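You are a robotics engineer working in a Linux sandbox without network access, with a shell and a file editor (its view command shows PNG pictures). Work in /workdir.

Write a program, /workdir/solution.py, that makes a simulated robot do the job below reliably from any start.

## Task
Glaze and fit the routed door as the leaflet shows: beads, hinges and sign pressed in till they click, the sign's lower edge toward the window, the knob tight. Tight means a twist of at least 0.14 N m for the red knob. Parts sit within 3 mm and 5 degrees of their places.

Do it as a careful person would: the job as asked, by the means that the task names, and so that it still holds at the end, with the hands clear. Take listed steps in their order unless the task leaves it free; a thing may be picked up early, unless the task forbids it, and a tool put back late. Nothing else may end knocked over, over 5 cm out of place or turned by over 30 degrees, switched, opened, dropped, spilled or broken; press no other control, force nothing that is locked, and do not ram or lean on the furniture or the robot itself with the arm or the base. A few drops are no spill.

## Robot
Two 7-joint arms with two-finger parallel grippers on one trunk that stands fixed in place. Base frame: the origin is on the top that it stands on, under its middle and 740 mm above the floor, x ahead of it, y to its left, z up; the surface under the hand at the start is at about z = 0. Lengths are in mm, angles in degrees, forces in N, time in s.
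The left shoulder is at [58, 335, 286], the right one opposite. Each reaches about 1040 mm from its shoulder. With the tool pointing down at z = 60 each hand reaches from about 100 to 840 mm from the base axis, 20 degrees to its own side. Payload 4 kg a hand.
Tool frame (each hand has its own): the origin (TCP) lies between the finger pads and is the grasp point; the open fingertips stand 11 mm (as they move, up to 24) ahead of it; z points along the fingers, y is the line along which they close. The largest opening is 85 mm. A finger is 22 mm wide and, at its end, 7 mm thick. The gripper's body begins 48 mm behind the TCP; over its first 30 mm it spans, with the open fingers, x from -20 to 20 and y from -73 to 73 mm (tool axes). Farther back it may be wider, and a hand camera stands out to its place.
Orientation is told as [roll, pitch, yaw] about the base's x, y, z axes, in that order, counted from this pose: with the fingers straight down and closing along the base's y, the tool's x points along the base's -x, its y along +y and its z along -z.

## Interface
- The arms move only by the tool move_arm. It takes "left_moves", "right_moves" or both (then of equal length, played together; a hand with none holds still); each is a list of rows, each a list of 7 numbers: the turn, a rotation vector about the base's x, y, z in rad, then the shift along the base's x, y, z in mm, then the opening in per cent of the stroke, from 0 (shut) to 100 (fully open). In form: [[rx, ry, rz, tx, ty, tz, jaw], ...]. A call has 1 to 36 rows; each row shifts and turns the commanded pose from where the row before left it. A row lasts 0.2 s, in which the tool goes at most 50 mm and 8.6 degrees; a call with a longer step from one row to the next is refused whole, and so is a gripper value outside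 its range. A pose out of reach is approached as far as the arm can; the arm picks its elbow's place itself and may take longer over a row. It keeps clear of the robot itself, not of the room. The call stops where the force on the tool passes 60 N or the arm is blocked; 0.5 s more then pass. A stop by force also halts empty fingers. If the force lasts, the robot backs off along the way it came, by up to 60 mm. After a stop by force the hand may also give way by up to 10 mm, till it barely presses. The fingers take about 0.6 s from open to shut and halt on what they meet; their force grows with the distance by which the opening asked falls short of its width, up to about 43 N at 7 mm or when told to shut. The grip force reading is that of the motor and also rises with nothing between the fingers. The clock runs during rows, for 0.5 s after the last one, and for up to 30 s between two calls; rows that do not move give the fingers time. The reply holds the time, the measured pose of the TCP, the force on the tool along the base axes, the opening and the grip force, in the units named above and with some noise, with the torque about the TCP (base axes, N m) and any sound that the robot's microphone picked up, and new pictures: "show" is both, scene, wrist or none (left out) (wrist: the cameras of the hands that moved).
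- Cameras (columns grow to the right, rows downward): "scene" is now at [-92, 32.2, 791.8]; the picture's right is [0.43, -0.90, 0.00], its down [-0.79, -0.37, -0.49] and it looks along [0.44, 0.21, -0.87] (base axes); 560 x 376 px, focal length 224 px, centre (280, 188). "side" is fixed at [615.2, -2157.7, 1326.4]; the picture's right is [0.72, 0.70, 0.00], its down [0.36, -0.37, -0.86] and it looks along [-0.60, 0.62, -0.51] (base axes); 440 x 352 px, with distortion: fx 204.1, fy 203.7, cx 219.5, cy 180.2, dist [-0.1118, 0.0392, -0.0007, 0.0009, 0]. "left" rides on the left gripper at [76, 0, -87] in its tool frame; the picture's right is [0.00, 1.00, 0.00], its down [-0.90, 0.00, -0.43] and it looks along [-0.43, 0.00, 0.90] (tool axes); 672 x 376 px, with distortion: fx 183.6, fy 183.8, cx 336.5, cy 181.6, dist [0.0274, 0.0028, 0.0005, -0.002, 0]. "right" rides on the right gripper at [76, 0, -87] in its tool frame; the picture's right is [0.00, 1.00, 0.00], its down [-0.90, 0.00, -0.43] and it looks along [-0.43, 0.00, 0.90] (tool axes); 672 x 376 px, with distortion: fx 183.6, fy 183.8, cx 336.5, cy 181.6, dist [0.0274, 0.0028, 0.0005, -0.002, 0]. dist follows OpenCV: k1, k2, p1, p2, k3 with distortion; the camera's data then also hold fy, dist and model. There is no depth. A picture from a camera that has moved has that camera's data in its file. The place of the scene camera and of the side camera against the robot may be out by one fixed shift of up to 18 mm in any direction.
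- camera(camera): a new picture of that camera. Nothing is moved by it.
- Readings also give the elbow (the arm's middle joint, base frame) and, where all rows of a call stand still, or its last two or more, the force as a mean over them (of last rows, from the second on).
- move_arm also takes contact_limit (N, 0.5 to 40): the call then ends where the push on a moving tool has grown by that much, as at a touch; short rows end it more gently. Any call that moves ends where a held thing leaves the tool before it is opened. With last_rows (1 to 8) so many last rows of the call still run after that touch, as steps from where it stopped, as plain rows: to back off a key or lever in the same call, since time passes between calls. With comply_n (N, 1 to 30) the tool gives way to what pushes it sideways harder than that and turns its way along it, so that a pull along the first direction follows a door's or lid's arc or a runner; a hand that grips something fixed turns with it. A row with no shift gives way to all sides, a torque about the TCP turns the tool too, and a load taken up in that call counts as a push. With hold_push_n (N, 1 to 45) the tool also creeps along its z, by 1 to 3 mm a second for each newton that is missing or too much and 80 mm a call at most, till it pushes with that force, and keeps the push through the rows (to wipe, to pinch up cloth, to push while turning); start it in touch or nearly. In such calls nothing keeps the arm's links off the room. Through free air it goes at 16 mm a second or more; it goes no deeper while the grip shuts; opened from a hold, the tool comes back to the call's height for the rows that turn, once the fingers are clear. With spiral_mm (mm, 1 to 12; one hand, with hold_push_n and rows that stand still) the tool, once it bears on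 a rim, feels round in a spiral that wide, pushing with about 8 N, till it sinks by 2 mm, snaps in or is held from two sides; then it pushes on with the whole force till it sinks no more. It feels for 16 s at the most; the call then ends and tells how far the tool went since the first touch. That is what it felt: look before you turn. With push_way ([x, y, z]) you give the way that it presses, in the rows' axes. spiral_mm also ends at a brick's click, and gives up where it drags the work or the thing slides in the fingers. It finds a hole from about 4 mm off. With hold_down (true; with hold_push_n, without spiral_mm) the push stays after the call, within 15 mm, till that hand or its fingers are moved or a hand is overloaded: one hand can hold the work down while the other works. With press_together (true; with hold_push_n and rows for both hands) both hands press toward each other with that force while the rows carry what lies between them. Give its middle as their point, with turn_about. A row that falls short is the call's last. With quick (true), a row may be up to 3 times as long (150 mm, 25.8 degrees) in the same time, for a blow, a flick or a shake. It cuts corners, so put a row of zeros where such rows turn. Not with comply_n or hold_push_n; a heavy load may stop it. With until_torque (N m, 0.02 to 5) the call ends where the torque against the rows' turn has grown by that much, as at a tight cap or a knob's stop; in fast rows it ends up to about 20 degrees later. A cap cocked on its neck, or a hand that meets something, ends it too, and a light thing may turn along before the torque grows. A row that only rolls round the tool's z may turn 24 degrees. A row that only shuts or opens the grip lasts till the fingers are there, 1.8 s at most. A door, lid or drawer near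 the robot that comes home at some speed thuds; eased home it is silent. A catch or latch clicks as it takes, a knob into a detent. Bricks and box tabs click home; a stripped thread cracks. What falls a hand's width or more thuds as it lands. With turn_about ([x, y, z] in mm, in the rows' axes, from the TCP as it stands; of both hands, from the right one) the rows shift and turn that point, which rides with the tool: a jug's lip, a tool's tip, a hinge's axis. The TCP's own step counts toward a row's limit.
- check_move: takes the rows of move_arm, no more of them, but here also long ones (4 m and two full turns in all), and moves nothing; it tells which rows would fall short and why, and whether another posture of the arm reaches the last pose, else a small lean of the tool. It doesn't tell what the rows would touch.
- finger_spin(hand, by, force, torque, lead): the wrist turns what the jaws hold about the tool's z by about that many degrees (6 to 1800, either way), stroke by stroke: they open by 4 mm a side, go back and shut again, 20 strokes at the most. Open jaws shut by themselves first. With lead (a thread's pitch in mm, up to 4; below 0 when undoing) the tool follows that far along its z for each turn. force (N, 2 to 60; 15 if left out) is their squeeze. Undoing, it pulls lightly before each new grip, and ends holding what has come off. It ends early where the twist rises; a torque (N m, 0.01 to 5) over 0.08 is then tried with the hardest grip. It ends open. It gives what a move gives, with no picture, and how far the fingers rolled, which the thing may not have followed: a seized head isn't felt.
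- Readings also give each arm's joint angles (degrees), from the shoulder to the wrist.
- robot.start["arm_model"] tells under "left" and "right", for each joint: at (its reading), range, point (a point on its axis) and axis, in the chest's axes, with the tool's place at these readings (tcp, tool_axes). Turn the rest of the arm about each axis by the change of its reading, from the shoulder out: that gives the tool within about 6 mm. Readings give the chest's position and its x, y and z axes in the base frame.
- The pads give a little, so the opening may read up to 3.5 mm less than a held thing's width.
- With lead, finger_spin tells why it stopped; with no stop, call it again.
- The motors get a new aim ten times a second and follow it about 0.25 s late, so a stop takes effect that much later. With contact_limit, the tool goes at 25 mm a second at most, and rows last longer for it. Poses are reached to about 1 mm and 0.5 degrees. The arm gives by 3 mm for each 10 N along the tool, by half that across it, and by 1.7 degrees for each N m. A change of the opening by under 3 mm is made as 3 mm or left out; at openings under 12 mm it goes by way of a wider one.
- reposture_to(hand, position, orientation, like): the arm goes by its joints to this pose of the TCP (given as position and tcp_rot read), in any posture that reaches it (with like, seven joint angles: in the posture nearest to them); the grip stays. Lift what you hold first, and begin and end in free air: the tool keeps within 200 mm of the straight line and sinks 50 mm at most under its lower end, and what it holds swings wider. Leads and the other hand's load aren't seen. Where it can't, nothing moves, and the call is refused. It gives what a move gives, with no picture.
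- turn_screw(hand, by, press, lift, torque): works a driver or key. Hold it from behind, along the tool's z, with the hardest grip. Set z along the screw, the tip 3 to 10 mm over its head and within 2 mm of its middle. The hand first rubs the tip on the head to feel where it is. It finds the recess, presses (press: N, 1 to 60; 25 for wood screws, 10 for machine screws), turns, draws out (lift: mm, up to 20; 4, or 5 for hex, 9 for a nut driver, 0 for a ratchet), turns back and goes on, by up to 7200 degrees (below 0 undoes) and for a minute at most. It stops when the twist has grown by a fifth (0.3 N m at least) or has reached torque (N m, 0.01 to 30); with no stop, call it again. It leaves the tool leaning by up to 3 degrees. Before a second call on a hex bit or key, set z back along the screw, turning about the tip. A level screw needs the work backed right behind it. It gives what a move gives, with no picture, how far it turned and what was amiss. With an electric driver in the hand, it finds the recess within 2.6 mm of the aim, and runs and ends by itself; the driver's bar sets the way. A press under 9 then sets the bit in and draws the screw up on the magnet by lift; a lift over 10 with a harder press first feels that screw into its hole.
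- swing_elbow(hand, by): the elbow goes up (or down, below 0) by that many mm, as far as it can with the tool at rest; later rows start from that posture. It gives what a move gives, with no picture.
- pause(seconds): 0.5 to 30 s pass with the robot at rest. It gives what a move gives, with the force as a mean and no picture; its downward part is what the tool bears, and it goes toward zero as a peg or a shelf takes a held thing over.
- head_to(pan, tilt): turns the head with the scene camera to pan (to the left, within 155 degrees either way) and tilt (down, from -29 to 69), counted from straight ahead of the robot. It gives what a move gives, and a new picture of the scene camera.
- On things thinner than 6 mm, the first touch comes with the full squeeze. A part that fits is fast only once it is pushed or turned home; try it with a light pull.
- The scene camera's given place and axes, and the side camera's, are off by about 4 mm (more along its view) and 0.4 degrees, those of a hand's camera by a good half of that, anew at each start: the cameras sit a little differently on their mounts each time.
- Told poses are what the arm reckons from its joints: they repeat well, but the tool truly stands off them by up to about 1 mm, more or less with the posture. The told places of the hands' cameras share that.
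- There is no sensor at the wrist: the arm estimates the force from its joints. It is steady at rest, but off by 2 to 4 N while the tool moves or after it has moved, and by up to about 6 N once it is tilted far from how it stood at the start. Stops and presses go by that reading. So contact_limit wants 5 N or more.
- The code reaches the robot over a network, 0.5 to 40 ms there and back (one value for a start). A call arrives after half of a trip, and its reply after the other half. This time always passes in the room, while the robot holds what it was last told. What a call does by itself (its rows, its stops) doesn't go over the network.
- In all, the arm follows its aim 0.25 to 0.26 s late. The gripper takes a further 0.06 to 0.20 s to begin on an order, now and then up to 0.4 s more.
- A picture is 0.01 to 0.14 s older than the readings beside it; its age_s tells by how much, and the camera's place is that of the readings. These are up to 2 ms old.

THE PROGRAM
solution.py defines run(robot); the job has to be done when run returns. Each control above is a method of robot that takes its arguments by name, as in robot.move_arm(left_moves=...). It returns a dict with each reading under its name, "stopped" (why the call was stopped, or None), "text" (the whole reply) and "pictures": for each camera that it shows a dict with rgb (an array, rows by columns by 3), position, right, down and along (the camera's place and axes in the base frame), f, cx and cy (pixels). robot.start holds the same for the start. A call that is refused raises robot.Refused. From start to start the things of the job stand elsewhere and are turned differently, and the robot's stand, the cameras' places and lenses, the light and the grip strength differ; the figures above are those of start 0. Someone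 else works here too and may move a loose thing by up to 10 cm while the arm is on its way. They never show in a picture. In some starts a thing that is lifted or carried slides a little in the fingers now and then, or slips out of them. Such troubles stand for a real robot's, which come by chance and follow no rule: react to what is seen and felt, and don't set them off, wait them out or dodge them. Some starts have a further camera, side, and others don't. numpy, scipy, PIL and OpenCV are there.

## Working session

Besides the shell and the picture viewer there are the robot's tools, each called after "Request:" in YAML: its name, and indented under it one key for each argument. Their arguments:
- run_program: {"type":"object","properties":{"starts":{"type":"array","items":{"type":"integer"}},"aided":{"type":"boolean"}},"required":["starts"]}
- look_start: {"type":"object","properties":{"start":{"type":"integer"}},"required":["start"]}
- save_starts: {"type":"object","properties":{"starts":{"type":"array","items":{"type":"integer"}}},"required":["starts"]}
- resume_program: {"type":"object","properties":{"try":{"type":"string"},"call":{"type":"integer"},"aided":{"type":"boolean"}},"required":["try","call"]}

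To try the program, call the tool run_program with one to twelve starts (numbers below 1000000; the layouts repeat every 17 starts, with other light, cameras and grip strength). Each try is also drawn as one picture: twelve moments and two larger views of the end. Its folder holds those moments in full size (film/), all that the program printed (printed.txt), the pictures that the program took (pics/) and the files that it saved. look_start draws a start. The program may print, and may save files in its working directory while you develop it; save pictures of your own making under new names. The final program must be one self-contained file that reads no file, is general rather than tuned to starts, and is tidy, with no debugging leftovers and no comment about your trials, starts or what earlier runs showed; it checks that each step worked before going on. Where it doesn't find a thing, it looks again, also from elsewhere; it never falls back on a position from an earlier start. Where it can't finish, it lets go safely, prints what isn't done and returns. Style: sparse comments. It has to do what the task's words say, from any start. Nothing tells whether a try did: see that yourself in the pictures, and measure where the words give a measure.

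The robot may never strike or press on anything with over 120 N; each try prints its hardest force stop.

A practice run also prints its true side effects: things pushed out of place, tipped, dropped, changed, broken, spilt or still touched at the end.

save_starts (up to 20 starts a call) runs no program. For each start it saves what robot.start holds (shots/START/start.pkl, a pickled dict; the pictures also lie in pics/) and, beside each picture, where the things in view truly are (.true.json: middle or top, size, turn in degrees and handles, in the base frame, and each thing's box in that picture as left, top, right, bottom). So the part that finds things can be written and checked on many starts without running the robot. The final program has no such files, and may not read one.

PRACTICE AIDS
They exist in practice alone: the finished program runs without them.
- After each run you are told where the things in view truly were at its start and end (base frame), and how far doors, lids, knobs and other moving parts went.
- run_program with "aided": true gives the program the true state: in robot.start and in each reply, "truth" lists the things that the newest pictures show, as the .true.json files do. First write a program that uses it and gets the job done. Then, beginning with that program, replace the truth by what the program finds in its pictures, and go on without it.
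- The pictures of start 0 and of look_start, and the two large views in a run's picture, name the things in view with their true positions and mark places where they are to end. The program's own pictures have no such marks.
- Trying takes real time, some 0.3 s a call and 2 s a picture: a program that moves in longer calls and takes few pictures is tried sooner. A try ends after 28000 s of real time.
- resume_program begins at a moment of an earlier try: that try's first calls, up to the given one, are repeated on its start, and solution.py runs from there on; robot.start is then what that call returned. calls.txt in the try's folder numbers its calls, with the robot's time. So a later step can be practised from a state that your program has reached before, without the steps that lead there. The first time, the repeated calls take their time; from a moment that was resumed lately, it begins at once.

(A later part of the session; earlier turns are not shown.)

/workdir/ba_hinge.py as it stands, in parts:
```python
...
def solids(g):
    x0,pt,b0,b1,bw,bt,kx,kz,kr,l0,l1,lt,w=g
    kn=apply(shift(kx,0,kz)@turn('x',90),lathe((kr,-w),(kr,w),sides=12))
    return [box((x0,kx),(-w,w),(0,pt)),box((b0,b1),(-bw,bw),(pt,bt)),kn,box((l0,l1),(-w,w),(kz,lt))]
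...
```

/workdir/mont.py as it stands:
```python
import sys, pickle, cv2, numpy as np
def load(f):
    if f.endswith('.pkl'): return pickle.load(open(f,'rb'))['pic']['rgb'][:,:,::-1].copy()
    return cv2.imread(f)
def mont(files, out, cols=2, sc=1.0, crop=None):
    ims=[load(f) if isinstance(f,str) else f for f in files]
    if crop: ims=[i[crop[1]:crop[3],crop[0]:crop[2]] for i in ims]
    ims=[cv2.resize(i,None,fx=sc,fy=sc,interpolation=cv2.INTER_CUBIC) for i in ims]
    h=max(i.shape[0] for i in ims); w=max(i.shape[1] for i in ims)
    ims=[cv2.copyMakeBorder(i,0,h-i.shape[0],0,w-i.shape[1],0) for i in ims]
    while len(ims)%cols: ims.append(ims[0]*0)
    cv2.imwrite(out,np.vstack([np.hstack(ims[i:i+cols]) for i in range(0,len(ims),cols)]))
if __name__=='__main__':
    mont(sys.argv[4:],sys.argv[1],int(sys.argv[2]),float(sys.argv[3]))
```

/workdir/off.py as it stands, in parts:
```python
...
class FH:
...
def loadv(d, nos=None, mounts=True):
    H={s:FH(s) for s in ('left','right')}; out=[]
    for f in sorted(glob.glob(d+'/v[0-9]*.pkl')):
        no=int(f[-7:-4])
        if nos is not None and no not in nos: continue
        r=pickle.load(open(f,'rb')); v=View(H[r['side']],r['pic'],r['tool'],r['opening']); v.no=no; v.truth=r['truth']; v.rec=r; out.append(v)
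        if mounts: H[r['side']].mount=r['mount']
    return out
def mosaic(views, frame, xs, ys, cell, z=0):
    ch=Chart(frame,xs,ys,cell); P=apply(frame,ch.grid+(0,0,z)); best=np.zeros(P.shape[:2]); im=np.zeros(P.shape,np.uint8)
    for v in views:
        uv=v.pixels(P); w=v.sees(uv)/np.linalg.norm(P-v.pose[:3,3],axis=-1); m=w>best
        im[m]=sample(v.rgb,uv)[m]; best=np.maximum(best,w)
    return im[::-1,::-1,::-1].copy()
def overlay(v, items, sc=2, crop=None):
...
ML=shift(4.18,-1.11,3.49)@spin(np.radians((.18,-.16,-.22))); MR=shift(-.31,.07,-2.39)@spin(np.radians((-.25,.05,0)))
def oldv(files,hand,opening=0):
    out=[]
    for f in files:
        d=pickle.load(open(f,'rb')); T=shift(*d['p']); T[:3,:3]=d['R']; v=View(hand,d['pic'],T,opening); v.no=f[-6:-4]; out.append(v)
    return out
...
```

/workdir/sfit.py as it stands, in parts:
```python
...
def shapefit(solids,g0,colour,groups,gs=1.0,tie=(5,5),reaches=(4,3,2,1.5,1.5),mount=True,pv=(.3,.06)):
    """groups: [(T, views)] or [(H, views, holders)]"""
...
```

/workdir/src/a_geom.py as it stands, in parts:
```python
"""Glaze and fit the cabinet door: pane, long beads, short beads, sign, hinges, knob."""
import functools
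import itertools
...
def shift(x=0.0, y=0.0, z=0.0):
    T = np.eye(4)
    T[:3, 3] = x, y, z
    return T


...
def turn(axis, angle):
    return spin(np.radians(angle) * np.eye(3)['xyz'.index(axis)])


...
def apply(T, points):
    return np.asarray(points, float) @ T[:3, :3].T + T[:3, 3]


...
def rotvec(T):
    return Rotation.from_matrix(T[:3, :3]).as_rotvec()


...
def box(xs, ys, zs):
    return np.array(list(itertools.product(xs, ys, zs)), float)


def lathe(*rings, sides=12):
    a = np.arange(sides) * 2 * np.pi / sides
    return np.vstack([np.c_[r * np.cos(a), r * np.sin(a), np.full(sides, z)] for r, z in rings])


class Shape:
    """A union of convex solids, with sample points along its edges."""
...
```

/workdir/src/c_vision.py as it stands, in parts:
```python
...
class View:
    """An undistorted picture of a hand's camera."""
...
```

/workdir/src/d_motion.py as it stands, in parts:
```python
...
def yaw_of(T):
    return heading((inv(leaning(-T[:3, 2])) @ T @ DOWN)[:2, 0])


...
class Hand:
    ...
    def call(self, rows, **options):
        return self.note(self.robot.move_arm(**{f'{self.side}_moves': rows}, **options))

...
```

Request:
resume_program:
  try: "012_start0"
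  call: 169
  aided: true

```text
start 0: the program ran to its end; ended at 519 s after 20 calls; force stops 0; side effects: glaze knob is still touched; picture: runs/013_start0/film.png
truly, at the start (base frame, mm): window pane middle [211.0, 521.0, 16.0], turned -84.0 degrees; long glazing bead middle [381.0, -11.0, 9.0], turned -2.0 degrees; long glazing bead middle [380.0, -44.0, 9.0], turned -2.0 degrees; short glazing bead middle [439.0, -146.0, 6.0], turned -2.0 degrees; short glazing bead middle [146.0, 16.0, 6.0], turned -74.0 degrees; first aid sign middle [349.0, -98.0, 6.0], turned 102.0 degrees; knock-in hinge middle [170.0, 688.0, 13.0], turned 86.0 degrees; knock-in hinge middle [548.0, 580.0, 13.0], turned 109.0 degrees; red knob middle [201.0, -79.0, 16.0], turned -100.0 degrees; hinge block middle [390.0, 600.0, 8.0], turned -90.0 degrees; routed door frame middle [350.0, 210.0, 21.0], turned -90.0 degrees; pane rest middle [315.0, 509.0, 7.0], turned 11.0 degrees; leaflet middle [615.0, 177.0, 133.0], turned -87.0 degrees; end board middle [360.0, -266.0, 46.0], turned -90.0 degrees; end board middle [360.0, -310.0, 46.0], turned -90.0 degrees
truly, at the end (base frame, mm): window pane middle [211.0, 521.0, 16.0], turned -84.0 degrees; long glazing bead middle [381.0, -11.0, 9.0], turned -2.0 degrees; long glazing bead middle [380.0, -44.0, 9.0], turned -2.0 degrees; short glazing bead middle [439.0, -146.0, 6.0], turned -2.0 degrees; short glazing bead middle [146.0, 16.0, 6.0], turned -74.0 degrees; first aid sign middle [349.0, -98.0, 6.0], turned 102.0 degrees; knock-in hinge middle [170.0, 688.0, 13.0], turned 86.0 degrees; knock-in hinge middle [509.0, 530.0, 13.0], turned 92.0 degrees; red knob middle [269.0, 210.0, 40.0], turned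 26.0 degrees; routed door frame middle [349.0, 210.0, 21.0], turned -90.0 degrees; pane rest middle [315.0, 509.0, 7.0], turned 11.0 degrees; hinge block middle [390.0, 600.0, 8.0], turned -90.0 degrees; leaflet middle [615.0, 177.0, 133.0], turned -87.0 degrees
the twist at the wrist rose to the torque asked for
   >> keys {'fingers rolled': 0.0, 'strokes': 2}
# 0.18 0.0 2 None the twist at the wrist rose to the torque asked for 30.0 [270.0, 209.0, 40.0]
   >> 451.1 fingers rolled: 0.0
   >> 451.1 strokes: 2
   >> 451.1 stopped: the twist at the wrist rose to the torque asked for
   >> keys {'fingers rolled': 0.0, 'strokes': 2}
# 0.18 0.0 2 None the twist at the wrist rose to the torque asked for 29.0 [270.0, 209.0, 40.0]
   >> 462.9 fingers rolled: 2.0
   >> 462.9 strokes: 2
   >> 462.9 stopped: the twist at the wrist rose to the torque asked for
   >> keys {'fingers rolled': 2.0, 'strokes': 2}
# 0.22 2.0 2 None the twist at the wrist rose to the torque asked for 27.0 [270.0, 209.0, 40.0]
   >> 474.5 fingers rolled: 1.0
   >> 474.5 strokes: 2
   >> 474.5 stopped: the twist at the wrist rose to the torque asked for
   >> keys {'fingers rolled': 1.0, 'strokes': 2}
# 0.26 1.0 2 None the twist at the wrist rose to the torque asked for 26.0 [270.0, 209.0, 40.0]
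   >> 486.1 fingers rolled: 1.0
   >> 486.1 strokes: 2
   >> 486.1 stopped: the twist at the wrist rose to the torque asked for
   >> keys {'fingers rolled': 1.0, 'strokes': 2}
# 0.3 1.0 2 None the twist at the wrist rose to the torque asked for 25.0 [270.0, 210.0, 40.0]
   >> 497.8 fingers rolled: 1.0
   >> 497.8 strokes: 2
   >> 497.8 stopped: the twist at the wrist rose to the torque asked for
   >> keys {'fingers rolled': 1.0, 'strokes': 2}
# 0.36 1.0 2 None the twist at the wrist rose to the torque asked for 28.0 [269.0, 209.0, 40.0]
   >> 513.2 fingers rolled: 1.0
   >> 513.2 strokes: 1
   >> 513.2 stopped: the grip shut on nothing
   >> keys {'fingers rolled': 1.0, 'strokes': 1}
# 0.45 1.0 1 None the grip shut on nothing 26.0 [269.0, 210.0, 40.0]
   >> 515.3 fingers rolled: 0.0
   >> 515.3 strokes: 0
   >> 515.3 stopped: the jaws are shut, and hold nothing
   >> keys {'fingers rolled': 0.0, 'strokes': 0}
# 0.6 0.0 0 None the jaws are shut, and hold nothing 26.0 [269.0, 210.0, 40.0]
   >> 517.3 fingers rolled: 0.0
   >> 517.3 strokes: 0
   >> 517.3 stopped: the jaws are shut, and hold nothing
   >> keys {'fingers rolled': 0.0, 'strokes': 0}
# 0.8 0.0 0 None the jaws are shut, and hold nothing 26.0 [269.0, 210.0, 40.0]
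   >> 519.3 fingers rolled: 0.0
   >> 519.3 strokes: 0
   >> 519.3 stopped: the jaws are shut, and hold nothing
   >> keys {'fingers rolled': 0.0, 'strokes': 0}
# 1.1 0.0 0 None the jaws are shut, and hold nothing 26.0 [269.0, 210.0, 40.0]
```

```bash
cd /workdir && grep "^#" runs/013_start0/printed.txt | cut -c1-170
```

```text
# 0.18 0.0 2 None the twist at the wrist rose to the torque asked for 30.0 [270.0, 209.0, 40.0]
# 0.18 0.0 2 None the twist at the wrist rose to the torque asked for 29.0 [270.0, 209.0, 40.0]
# 0.22 2.0 2 None the twist at the wrist rose to the torque asked for 27.0 [270.0, 209.0, 40.0]
# 0.26 1.0 2 None the twist at the wrist rose to the torque asked for 26.0 [270.0, 209.0, 40.0]
# 0.3 1.0 2 None the twist at the wrist rose to the torque asked for 25.0 [270.0, 210.0, 40.0]
# 0.36 1.0 2 None the twist at the wrist rose to the torque asked for 28.0 [269.0, 209.0, 40.0]
# 0.45 1.0 1 None the grip shut on nothing 26.0 [269.0, 210.0, 40.0]
# 0.6 0.0 0 None the jaws are shut, and hold nothing 26.0 [269.0, 210.0, 40.0]
# 0.8 0.0 0 None the jaws are shut, and hold nothing 26.0 [269.0, 210.0, 40.0]
# 1.1 0.0 0 None the jaws are shut, and hold nothing 26.0 [269.0, 210.0, 40.0]
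```

```bash
cd /workdir
cat >> off.py <<'EOF'
def startviews(s):
    st=pickle.load(open(f'shots/{s}/start.pkl','rb')); st.setdefault('text',''); rb=types.SimpleNamespace(start=st); out=[]
    for side in ('left','right'):
        h=Hand(rb,side); v=View(h,st['pictures'][side],h.pose,h.opening); v.no=f'{s}{side[0]}'; out.append(v)
    return out
def things(s):
    import json; out={}
    for f in glob.glob(f'shots/{s}/pics/*.true.json'):
        for t in json.load(open(f))['things']: out[(t['name'],tuple(t['centre']))]=t
    return list(out.values())
EOF
python3 - <<'EOF'
import json
d=json.load(open('/workdir/shots/0/pics/000_scene.true.json')); print(d.keys())
EOF
cat > t6.py <<'EOF'
exec(open('off.py').read())
ims=[]
for s in range(17):
    vs=startviews(s); d=[t for t in things(s) if 'routed' in t['name']]
    print(s,[ (v.tool[:3,3].round(), round(yaw_of(v.tool))) for v in vs], d and d[0]['centre'], vs[0].hand.shoulder.round(), vs[1].hand.shoulder.round())
    ims+=[overlay(v,[],1) for v in vs]
mont(ims,'v/a.png',6,.48)
EOF
python3 t6.py
```

```text
dict_keys(['time_s', 'things'])
0 [(array([442., 610., 303.]), 0), (array([374.,  42., 294.]), 0)] [350.0, 210.0, 21.0] [ 60. 330. 286.] [  60. -330.  286.]
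1 [(array([416., 597., 311.]), 0), (array([ 499., -335.,  244.]), 0)] [] [ 60. 330. 286.] [  60. -330.  286.]
2 [(array([428., 458., 252.]), 0), (array([374.,  47., 352.]), 0)] [350.0, 210.0, 21.0] [ 60. 330. 286.] [  60. -330.  286.]
3 [(array([478., 522., 336.]), 0), (array([374.,  29., 256.]), 0)] [350.0, 310.0, 21.0] [ 60. 330. 286.] [  60. -330.  286.]
4 [(array([442., 427., 268.]), 0), (array([376.,  13., 261.]), 0)] [300.0, 160.0, 21.0] [ 60. 330. 286.] [  60. -330.  286.]
5 [(array([436., 460., 340.]), 0), (array([373.,  47., 340.]), 0)] [350.0, 310.0, 21.0] [ 60. 330. 286.] [  60. -330.  286.]
6 [(array([431., 331., 350.]), 0), (array([373., -53., 297.]), 0)] [350.0, 210.0, 21.0] [ 60. 330. 286.] [  60. -330.  286.]
7 [(array([506., 473., 263.]), 0), (array([537., -85., 285.]), 0)] [300.0, 160.0, 21.0] [ 60. 330. 286.] [  60. -330.  286.]
8 [(array([461., 425., 275.]), 0), (array([373., -45., 307.]), 0)] [350.0, 210.0, 21.0] [ 60. 330. 286.] [  60. -330.  286.]
9 [(array([438., 461., 252.]), 0), (array([376., -12., 312.]), 0)] [300.0, 160.0, 21.0] [ 60. 330. 286.] [  60. -330.  286.]
10 [(array([427., 451., 326.]), 0), (array([370.,  70., 355.]), 0)] [350.0, 210.0, 21.0] [ 60. 330. 286.] [  60. -330.  286.]
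11 [(array([445., 430., 302.]), 0), (array([375., -29., 329.]), 0)] [350.0, 210.0, 21.0] [ 60. 330. 286.] [  60. -330.  286.]
12 [(array([407., 489., 350.]), 0), (array([376.,  27., 254.]), 0)] [250.0, 210.0, 21.0] [ 60. 330. 286.] [  60. -330.  286.]
13 [(array([403., 622., 303.]), 0), (array([369.,  74., 326.]), 0)] [350.0, 310.0, 21.0] [ 60. 330. 286.] [  60. -330.  286.]
14 [(array([490., 506., 338.]), 0), (array([374.,  46., 266.]), 0)] [350.0, 310.0, 21.0] [ 60. 330. 286.] [  60. -330.  286.]
15 [(array([435., 440., 337.]), 0), (array([376., -15., 270.]), 0)] [325.0, 184.0, 21.0] [ 60. 330. 286.] [  60. -330.  286.]
16 [(array([489., 392., 336.]), 0), (array([375., -21., 327.]), 0)] [300.0, 160.0, 21.0] [ 60. 330. 286.] [  60. -330.  286.]
```

View /workdir/v/a.png

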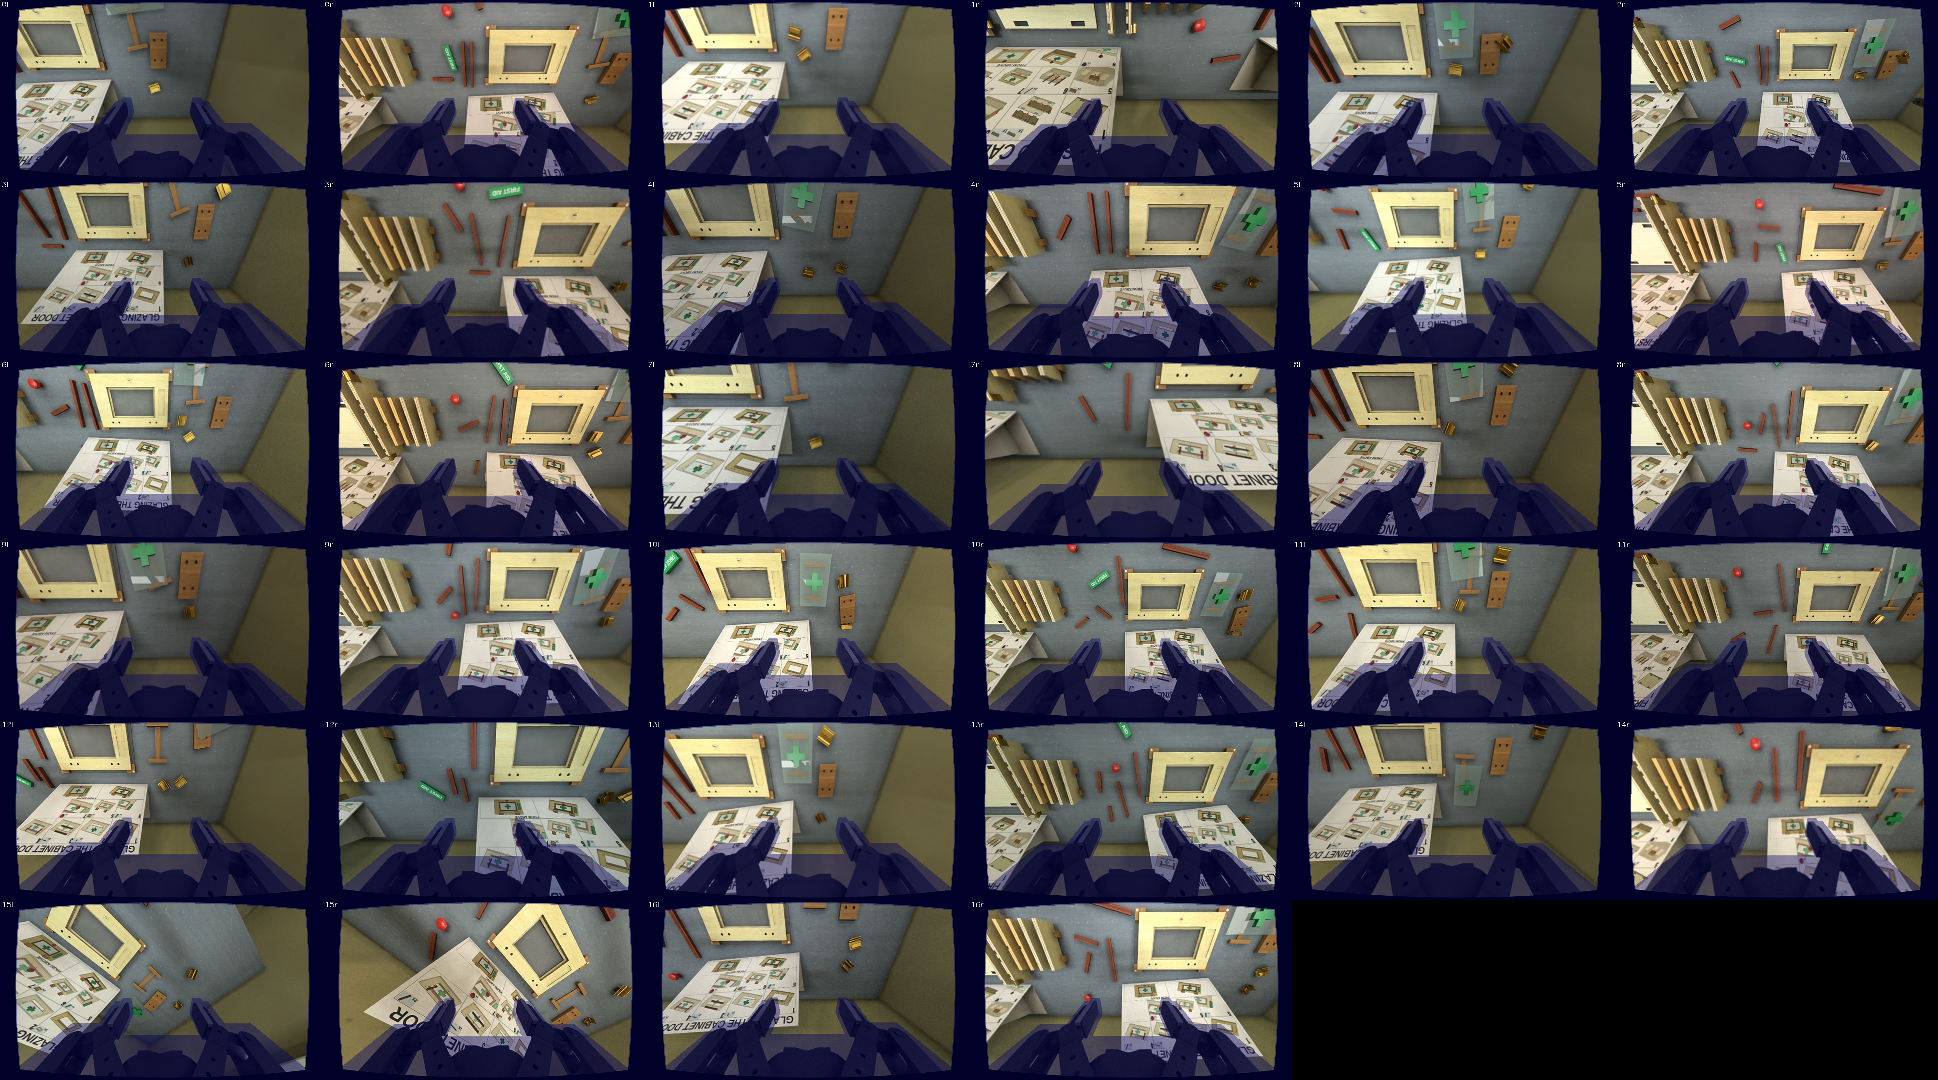

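```bash
cd /workdir && cat > src/b_models.py <<'EOF'
# ---------------------------------------------------------------- the robot

DOWN = np.diag([-1.0, 1.0, -1.0, 1.0])
WRIST = 310.0
STROKE = 85.0
PAD = 11.0
MAST = [box((-100, 40), (-55, 60), (0, 100)),
        np.vstack([box((-78, -22), (-28, 28), (100,)), box((-188, -132), (-28, 28), (800,))])]


def tip_reach(opening):
    return np.interp(opening, (0, 20, 38, 59, 72, 85), (24.2, 24.2, 22.8, 19.3, 15.8, 11.0))


@functools.lru_cache(None)
def gripper(opening):
    """Fingertips, fingers, links, palm, wrist and what stands out from it, in the tool frame."""
    tip, y = tip_reach(opening), opening / 2
    finger = [box((-PAD, PAD), (y, y + 7), (tip - 7, tip)),
              box((-PAD, PAD), (y, y + 13), (tip - 43, tip - 7)),
              np.vstack([box((-14, 14), (y, y + 33), (tip - 44,)), box((-19, 19), (5, 65 + y / 5), (-78, -98))])]
    return Shape([s * (1, side, 1) for s in finger for side in (1, -1)] + [
        box((-20, 20), (-42, 42), (-100, -52)),
        lathe((42, -100), (48, -WRIST - 45), sides=6),
        box((40, 100), (-15, 15), (-125, -82)),
        box((-56, -30), (-16, 16), (-125, -80)),
        box((40, 86), (-46, 46), (-182, -155))], step=25)


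@functools.lru_cache(None)
def fingers(opening):
    return Shape(gripper(opening).solids[:7], step=8)


# ---------------------------------------------------------------- the door
# Its frame: origin on the bench under its middle, x toward the hinges, y toward the sign.

FACE = 24.0
GLASS_TOP = 16.0
REBATE = (58.0, 95.0)
POCKET = (50.8, 13.8)
POCKET_Y = 123.0
HOLES = [(79.0, y, FACE) for y in (-99.0, -71.0, 71.0, 99.0)]
STUD_X = -79.0
WORK_AREA = ((-420, 400), (-560, 640))

DOOR = Shape([box((-100, 100), (-150, 150), (0, GLASS_TOP)), box((STUD_X - 3, STUD_X + 3), (-3, 3), (FACE, 36))]
             + [box((s * 58, s * 100), (-150, 150), (0, FACE)) for s in (1, -1)]
             + [box((-100, 100), (s * 95, s * 150), (0, FACE)) for s in (1, -1)]
             + [box((s * 75, s * 114), (t * 125, t * 164), (0, 20)) for s in (1, -1) for t in (1, -1)], step=100)
LEAFLET = Shape([np.vstack([box((0, 193), (-210, 210), (0,)), box((134,), (-210, 210), (265,))])], step=15)


# ---------------------------------------------------------------- the parts

Grip = collections.namedtuple('Grip', 'tool width cost fits offset')


def pinches(seat, width, pitches, offsets=(0,), fits=False):
    """Grips across the y of a frame, with the fingertips no deeper than its origin."""
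    return [Grip(seat @ shift(offset, 0, PAD * abs(np.sin(np.radians(pitch)))) @ turn('y', pitch) @ turn('z', flip)
                 @ shift(z=tip_reach(width)) @ DOWN, width, (pitch / 10) ** 2 + fits * abs(offset) / 8, fits, offset)
            for pitch in pitches for offset in offsets for flip in (0, 180)]


def clasps(middle, width, pitches, depth, fits=False):
    """Grips across y from all round a point, with the fingertips past it."""
    return [Grip(shift(*middle) @ turn('y', pitch) @ turn('z', flip) @ shift(z=tip_reach(width) - depth) @ DOWN,
                 width, 8 - depth + fits * (pitch / 8) ** 2, fits, 0) for pitch in pitches for flip in (0, 180)]


def bar(length, width):
    """A chart pattern for a strip with nothing of its colour round it."""
    x, y = length / 2, width / 2
    return [(-x, x, -y, y, 1), (-x, x, y + 6, y + 14, -0.2), (-x, x, -y - 14, -y - 6, -0.2),
            (x + 8, x + 24, -y, y, -0.3), (-x - 24, -x - 8, -y, y, -0.3)]


class Kind:
    """A sort of part: its look, the ways it can lie (the right way up first), and how it can be held."""

    def __init__(self, name, colour, solids, pattern, yaws, rests, twins, grips, unseen=(), rim=FACE, snaps=True):
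        self.name, self.colour, self.pattern, self.yaws = name, colour, pattern, yaws
        self.rests, self.twins, self.grips, self.rim, self.snaps = rests, twins, grips, rim, snaps
        self.shape = Shape(solids, step=2.5)
        self.body = Shape(solids + list(unseen), step=12)
        self.middle = self.shape.cloud.mean(0)

    def foot(self, T):
        return apply(T, self.body.corners)[:, 2].min()

    def resting(self, T, level):
        return shift(z=level - self.foot(T)) @ T

    def tilt(self, T):
        """How far it lies from the right way up."""
        return min(np.degrees(np.arccos(np.clip((T @ twin)[2, :3] @ self.rests[0][2, :3], -1, 1)))
                   for twin in self.twins)


LEVEL = np.eye(4)
LEANS = (0, -6, 6, -12, 12, -18, 18)
STEEP = LEANS + (-26, 26, -35, 35)
HALF_TURN = range(0, 180, 6)


def bead(name, length, offsets):
    return Kind(name, 'brown', [box((-length / 2, length / 2), (-5.5, 5.5), (-8.5, 8.5))], bar(length, 11), HALF_TURN,
                [LEVEL, turn('x', 90)], [LEVEL] + [turn(axis, 180) for axis in 'xyz'],
                pinches(shift(z=1), 11, LEANS, (0, -16, 16) + offsets, fits=True)
                + pinches(turn('x', -90) @ shift(z=-3.5), 17, STEEP, offsets))


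PANE = Kind('pane', 'green', [box((-33, 33), (-11, 11), (3, 15)), box((-11, 11), (-33, 33), (3, 15))],
            [(-33, 33, -11, 11, 0.5), (-11, 11, -33, 33, 0.5)]
            + [(x - 8, x + 8, y - 8, y + 8, -0.25) for x in (-27, 27) for y in (-27, 27)], range(0, 90, 10),
            [LEVEL], [LEVEL, turn('z', 180)],
            [g for yaw in (0, 90) for g in pinches(shift(z=4.5) @ turn('z', yaw), 66, LEANS + (-24, 24), fits=True)],
            unseen=[box((-57, 57), (-94, 94), (0, 3))], snaps=False)
GLASS = Shape(PANE.body.solids[2:], step=4)
LONG_BEAD = bead('long bead', 189, (-36, 36, -56, 56))
SHORT_BEAD = bead('short bead', 92, (-34, 34))
SIGN = Kind('sign', 'green', [box((-49.8, 49.8), (-12.8, 12.8), (-5.8, 5.8))], bar(100, 20), HALF_TURN,
            [turn('x', roll) for roll in (0, 90, -90, 180)], [LEVEL],
            pinches(shift(z=-1.5), 26, LEANS, (0, -16, 16, -34, 34), fits=True)
            + [g for roll in (90, -90) for g in pinches(turn('x', roll) @ shift(z=3), 12, STEEP, (0, -36, 36))]
            + pinches(turn('x', 180) @ shift(z=-3.5), 26, STEEP, (-36, 36)))
HINGE = Kind('hinge', 'brass',
             [box((-10.9, 23.5), (-23.8, 23.8), (0, 3)), box((-6.8, 6.8), (-19.1, 19.1), (3, 10.4)),
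              apply(shift(23.5, 0, 5.2) @ turn('x', 90), lathe((4.2, -23.8), (4.2, 23.8), sides=8)),
              box((23.8, 26), (-23.8, 23.8), (5.2, 23.6))],
             [(-16, 16, -16, 16, 1.3), (-44, 44, -44, 44, -0.6)], (0,),
             [turn('y', pitch) for pitch in (24.8, -50, 95, 204)], [LEVEL],
             pinches(shift(z=4), 38, (0, -6, 6, -12, 12, -16, 16), fits=True)
             + [g for depth in (3, 8) for g in clasps((9, 0, 5), 48, range(0, 360, 12), depth)],
             unseen=[lathe((3.6, 0), (3.6, -8), (1.5, -10.5), sides=6) + (0, y, 0) for y in (-14, 14)])
KNOB = Kind('knob', 'red', [lathe((7, 0), (7, 17)), lathe((8, 15), (16, 19), (16, 26), (10, 30), (1, 31))],
            [(-10, 10, -10, 10, 1.2), (-32, 32, -32, 32, -0.6)], (0,),
            [LEVEL, turn('y', 65), turn('y', 170)], [turn('z', yaw) for yaw in range(0, 180, 30)],
            clasps((0, 0, 22.5), 31, (0, -10, 10, -20, 20), 8, fits=True)
            + clasps((0, 0, 22.5), 31, range(30, 331, 15), 6), rim=36.0, snaps=False)

STEPS = [(PANE, [shift(z=13)]),
         (LONG_BEAD, [shift(x, 0, 24.5) @ turn('z', 90) for x in (52, -52)]),
         (SHORT_BEAD, [shift(0, y, 24.5) for y in (89, -89)]),
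         (SIGN, [shift(0, POCKET_Y, 27)]),
         (HINGE, [shift(79, y, FACE) for y in (85, -85)]),
         (KNOB, [shift(STUD_X, 0, FACE)])]


EOF
sed -i 's/^import functools/import collections\nimport functools/' src/a_geom.py
cat > t5.py <<'EOF'
exec(open('off.py').read()); exec(open('sfit.py').read())
pr=lambda T: f'{T[:3,3]} rv {np.degrees(rotvec(T))}'
V={v.no:v for v in loadv('runs/009_start0')}; W={v.no:v for v in loadv('runs/011_start0')}; X={v.no:v for v in loadv('runs/010_start0')}
hr=FH('r'); hr.mount=MR; hl=FH('l'); hl.mount=ML
for d in (V,W,X):
    for v in d.values(): v.hand=hr if v.rec['side']=='right' else hl
K=shift(200.6,-79,0)
views=[W[19],W[20],W[21],V[12],V[9],V[3],W[14],X[20],X[14]]+oldv(['runs/004_start0/k1.pkl'],hr)
sol=lambda g:[lathe((g[0],0),(g[1],g[2])),lathe((g[1],g[2]),(g[3],g[4]),(g[3],g[5]),(g[6],g[7]),(1,g[8]))]
g,Ts,Tv,views=shapefit(sol,[7,7,15,16,19,26,10,30,31],'red',[(K,views)],gs=2,tie=(.5,.3),mount=False,pv=(.6,.06)); print(pr(Ts[0]))
S=Shape(sol(g),1.5)
mont([overlay(v,[(S,T)],7,52) for v,T in zip(views,Tv)],'v/a.png',5)
# sign text
S=shift(349.3,-97.09,6)@turn('z',12.43)
for v in (X[25],X[26]):
    im=mosaic([v],S,(-50,50),(-13,13),.25,6); cv2.imwrite(f'v/s{v.no}.png',np.rot90(im,-1))
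im=(mosaic([X[25]],S,(-49.75,50),(-12.75,13),.5,6)[...,2].astype(float)+mosaic([X[26]],S,(-49.75,50),(-12.75,13),.5,6)[...,2])/2
im=np.rot90(im,-1); sm=cv2.resize(im,(50,13),interpolation=cv2.INTER_AREA); t=(np.percentile(sm,10)+np.percentile(sm,97))/2
for r in sm: print(''.join('#' if a>t else '.' for a in r))
EOF
python3 t5.py
```

```text
[ 8.71  8.93 14.83 16.16 17.32 27.28 10.94 30.9  31.  ] 0.133
[ 8.7   8.67 14.89 16.15 17.19 27.3  11.31 30.73 31.  ] 0.096
[ 8.71  8.53 15.   16.15 17.22 27.26 11.37 30.75 31.  ] 0.09
[ 8.71  8.5  15.01 16.16 17.22 27.21 12.09 30.39 31.  ] 0.086
[ 8.7   8.58 15.01 16.16 17.23 27.2  12.22 30.32 31.  ] 0.087
[200.87 -78.47  -0.24] rv [-0.16 -0.07 -5.06]
..................................................
..................................................
..................................................
..................................................
.....#####.####..##....#...####.##..#.##....#.....
.....##..####.#####....#..##.....##.####...##.....
.....##..####.####.....#...####..#######.####.....
.....##..####.####.....##....##.##..####...##.....
.....########..##....#####.####.#####.##.####.....
..................................................
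..................................................
..................................................
..................................................
```

View /workdir/v/a.png

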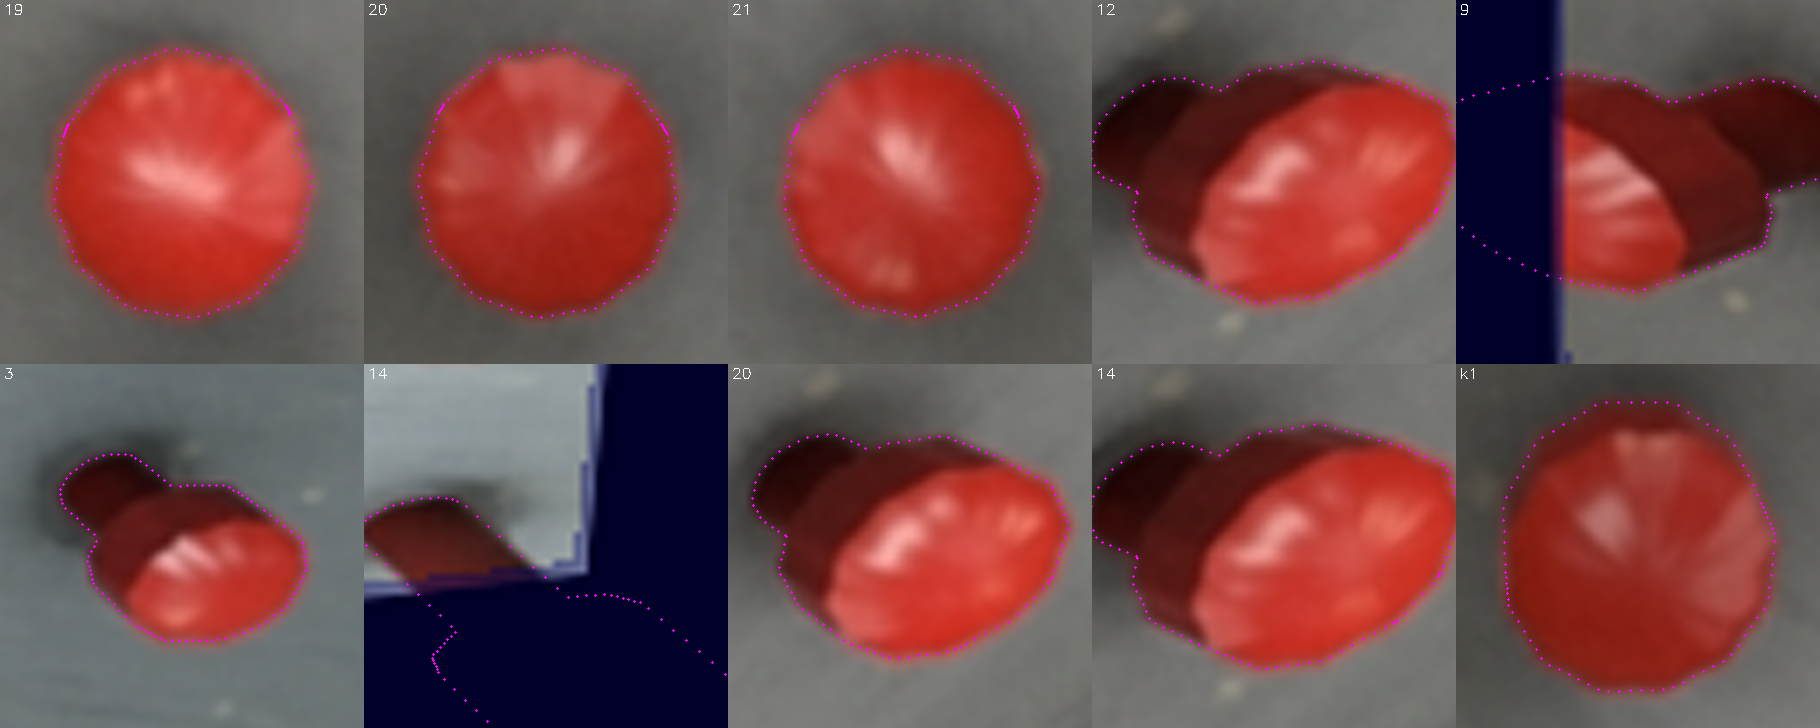

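```bash
cd /workdir; ls; wc -l src/*.py *.py
```

```text
__pycache__
ba_door.py
ba_hinge.py
body.py
dev.py
door_ba.npy
exp.py
geo0.py
lib0.py
mk.sh
mont.py
off.py
pics
runs
sfit.py
shots
solution.py
src
start0
sv.py
t1.py
t2.py
t3.py
t4.py
t5.py
t6.py
v
  120 src/a_geom.py
  150 src/b_models.py
  249 src/c_vision.py
  131 src/d_motion.py
   57 ba_door.py
   56 ba_hinge.py
    7 body.py
   19 dev.py
   50 exp.py
   21 geo0.py
   51 lib0.py
   14 mont.py
   51 off.py
   34 sfit.py
  626 solution.py
    7 sv.py
   14 t1.py
   14 t2.py
   32 t3.py
   14 t4.py
   19 t5.py
    7 t6.py
 1743 total
```

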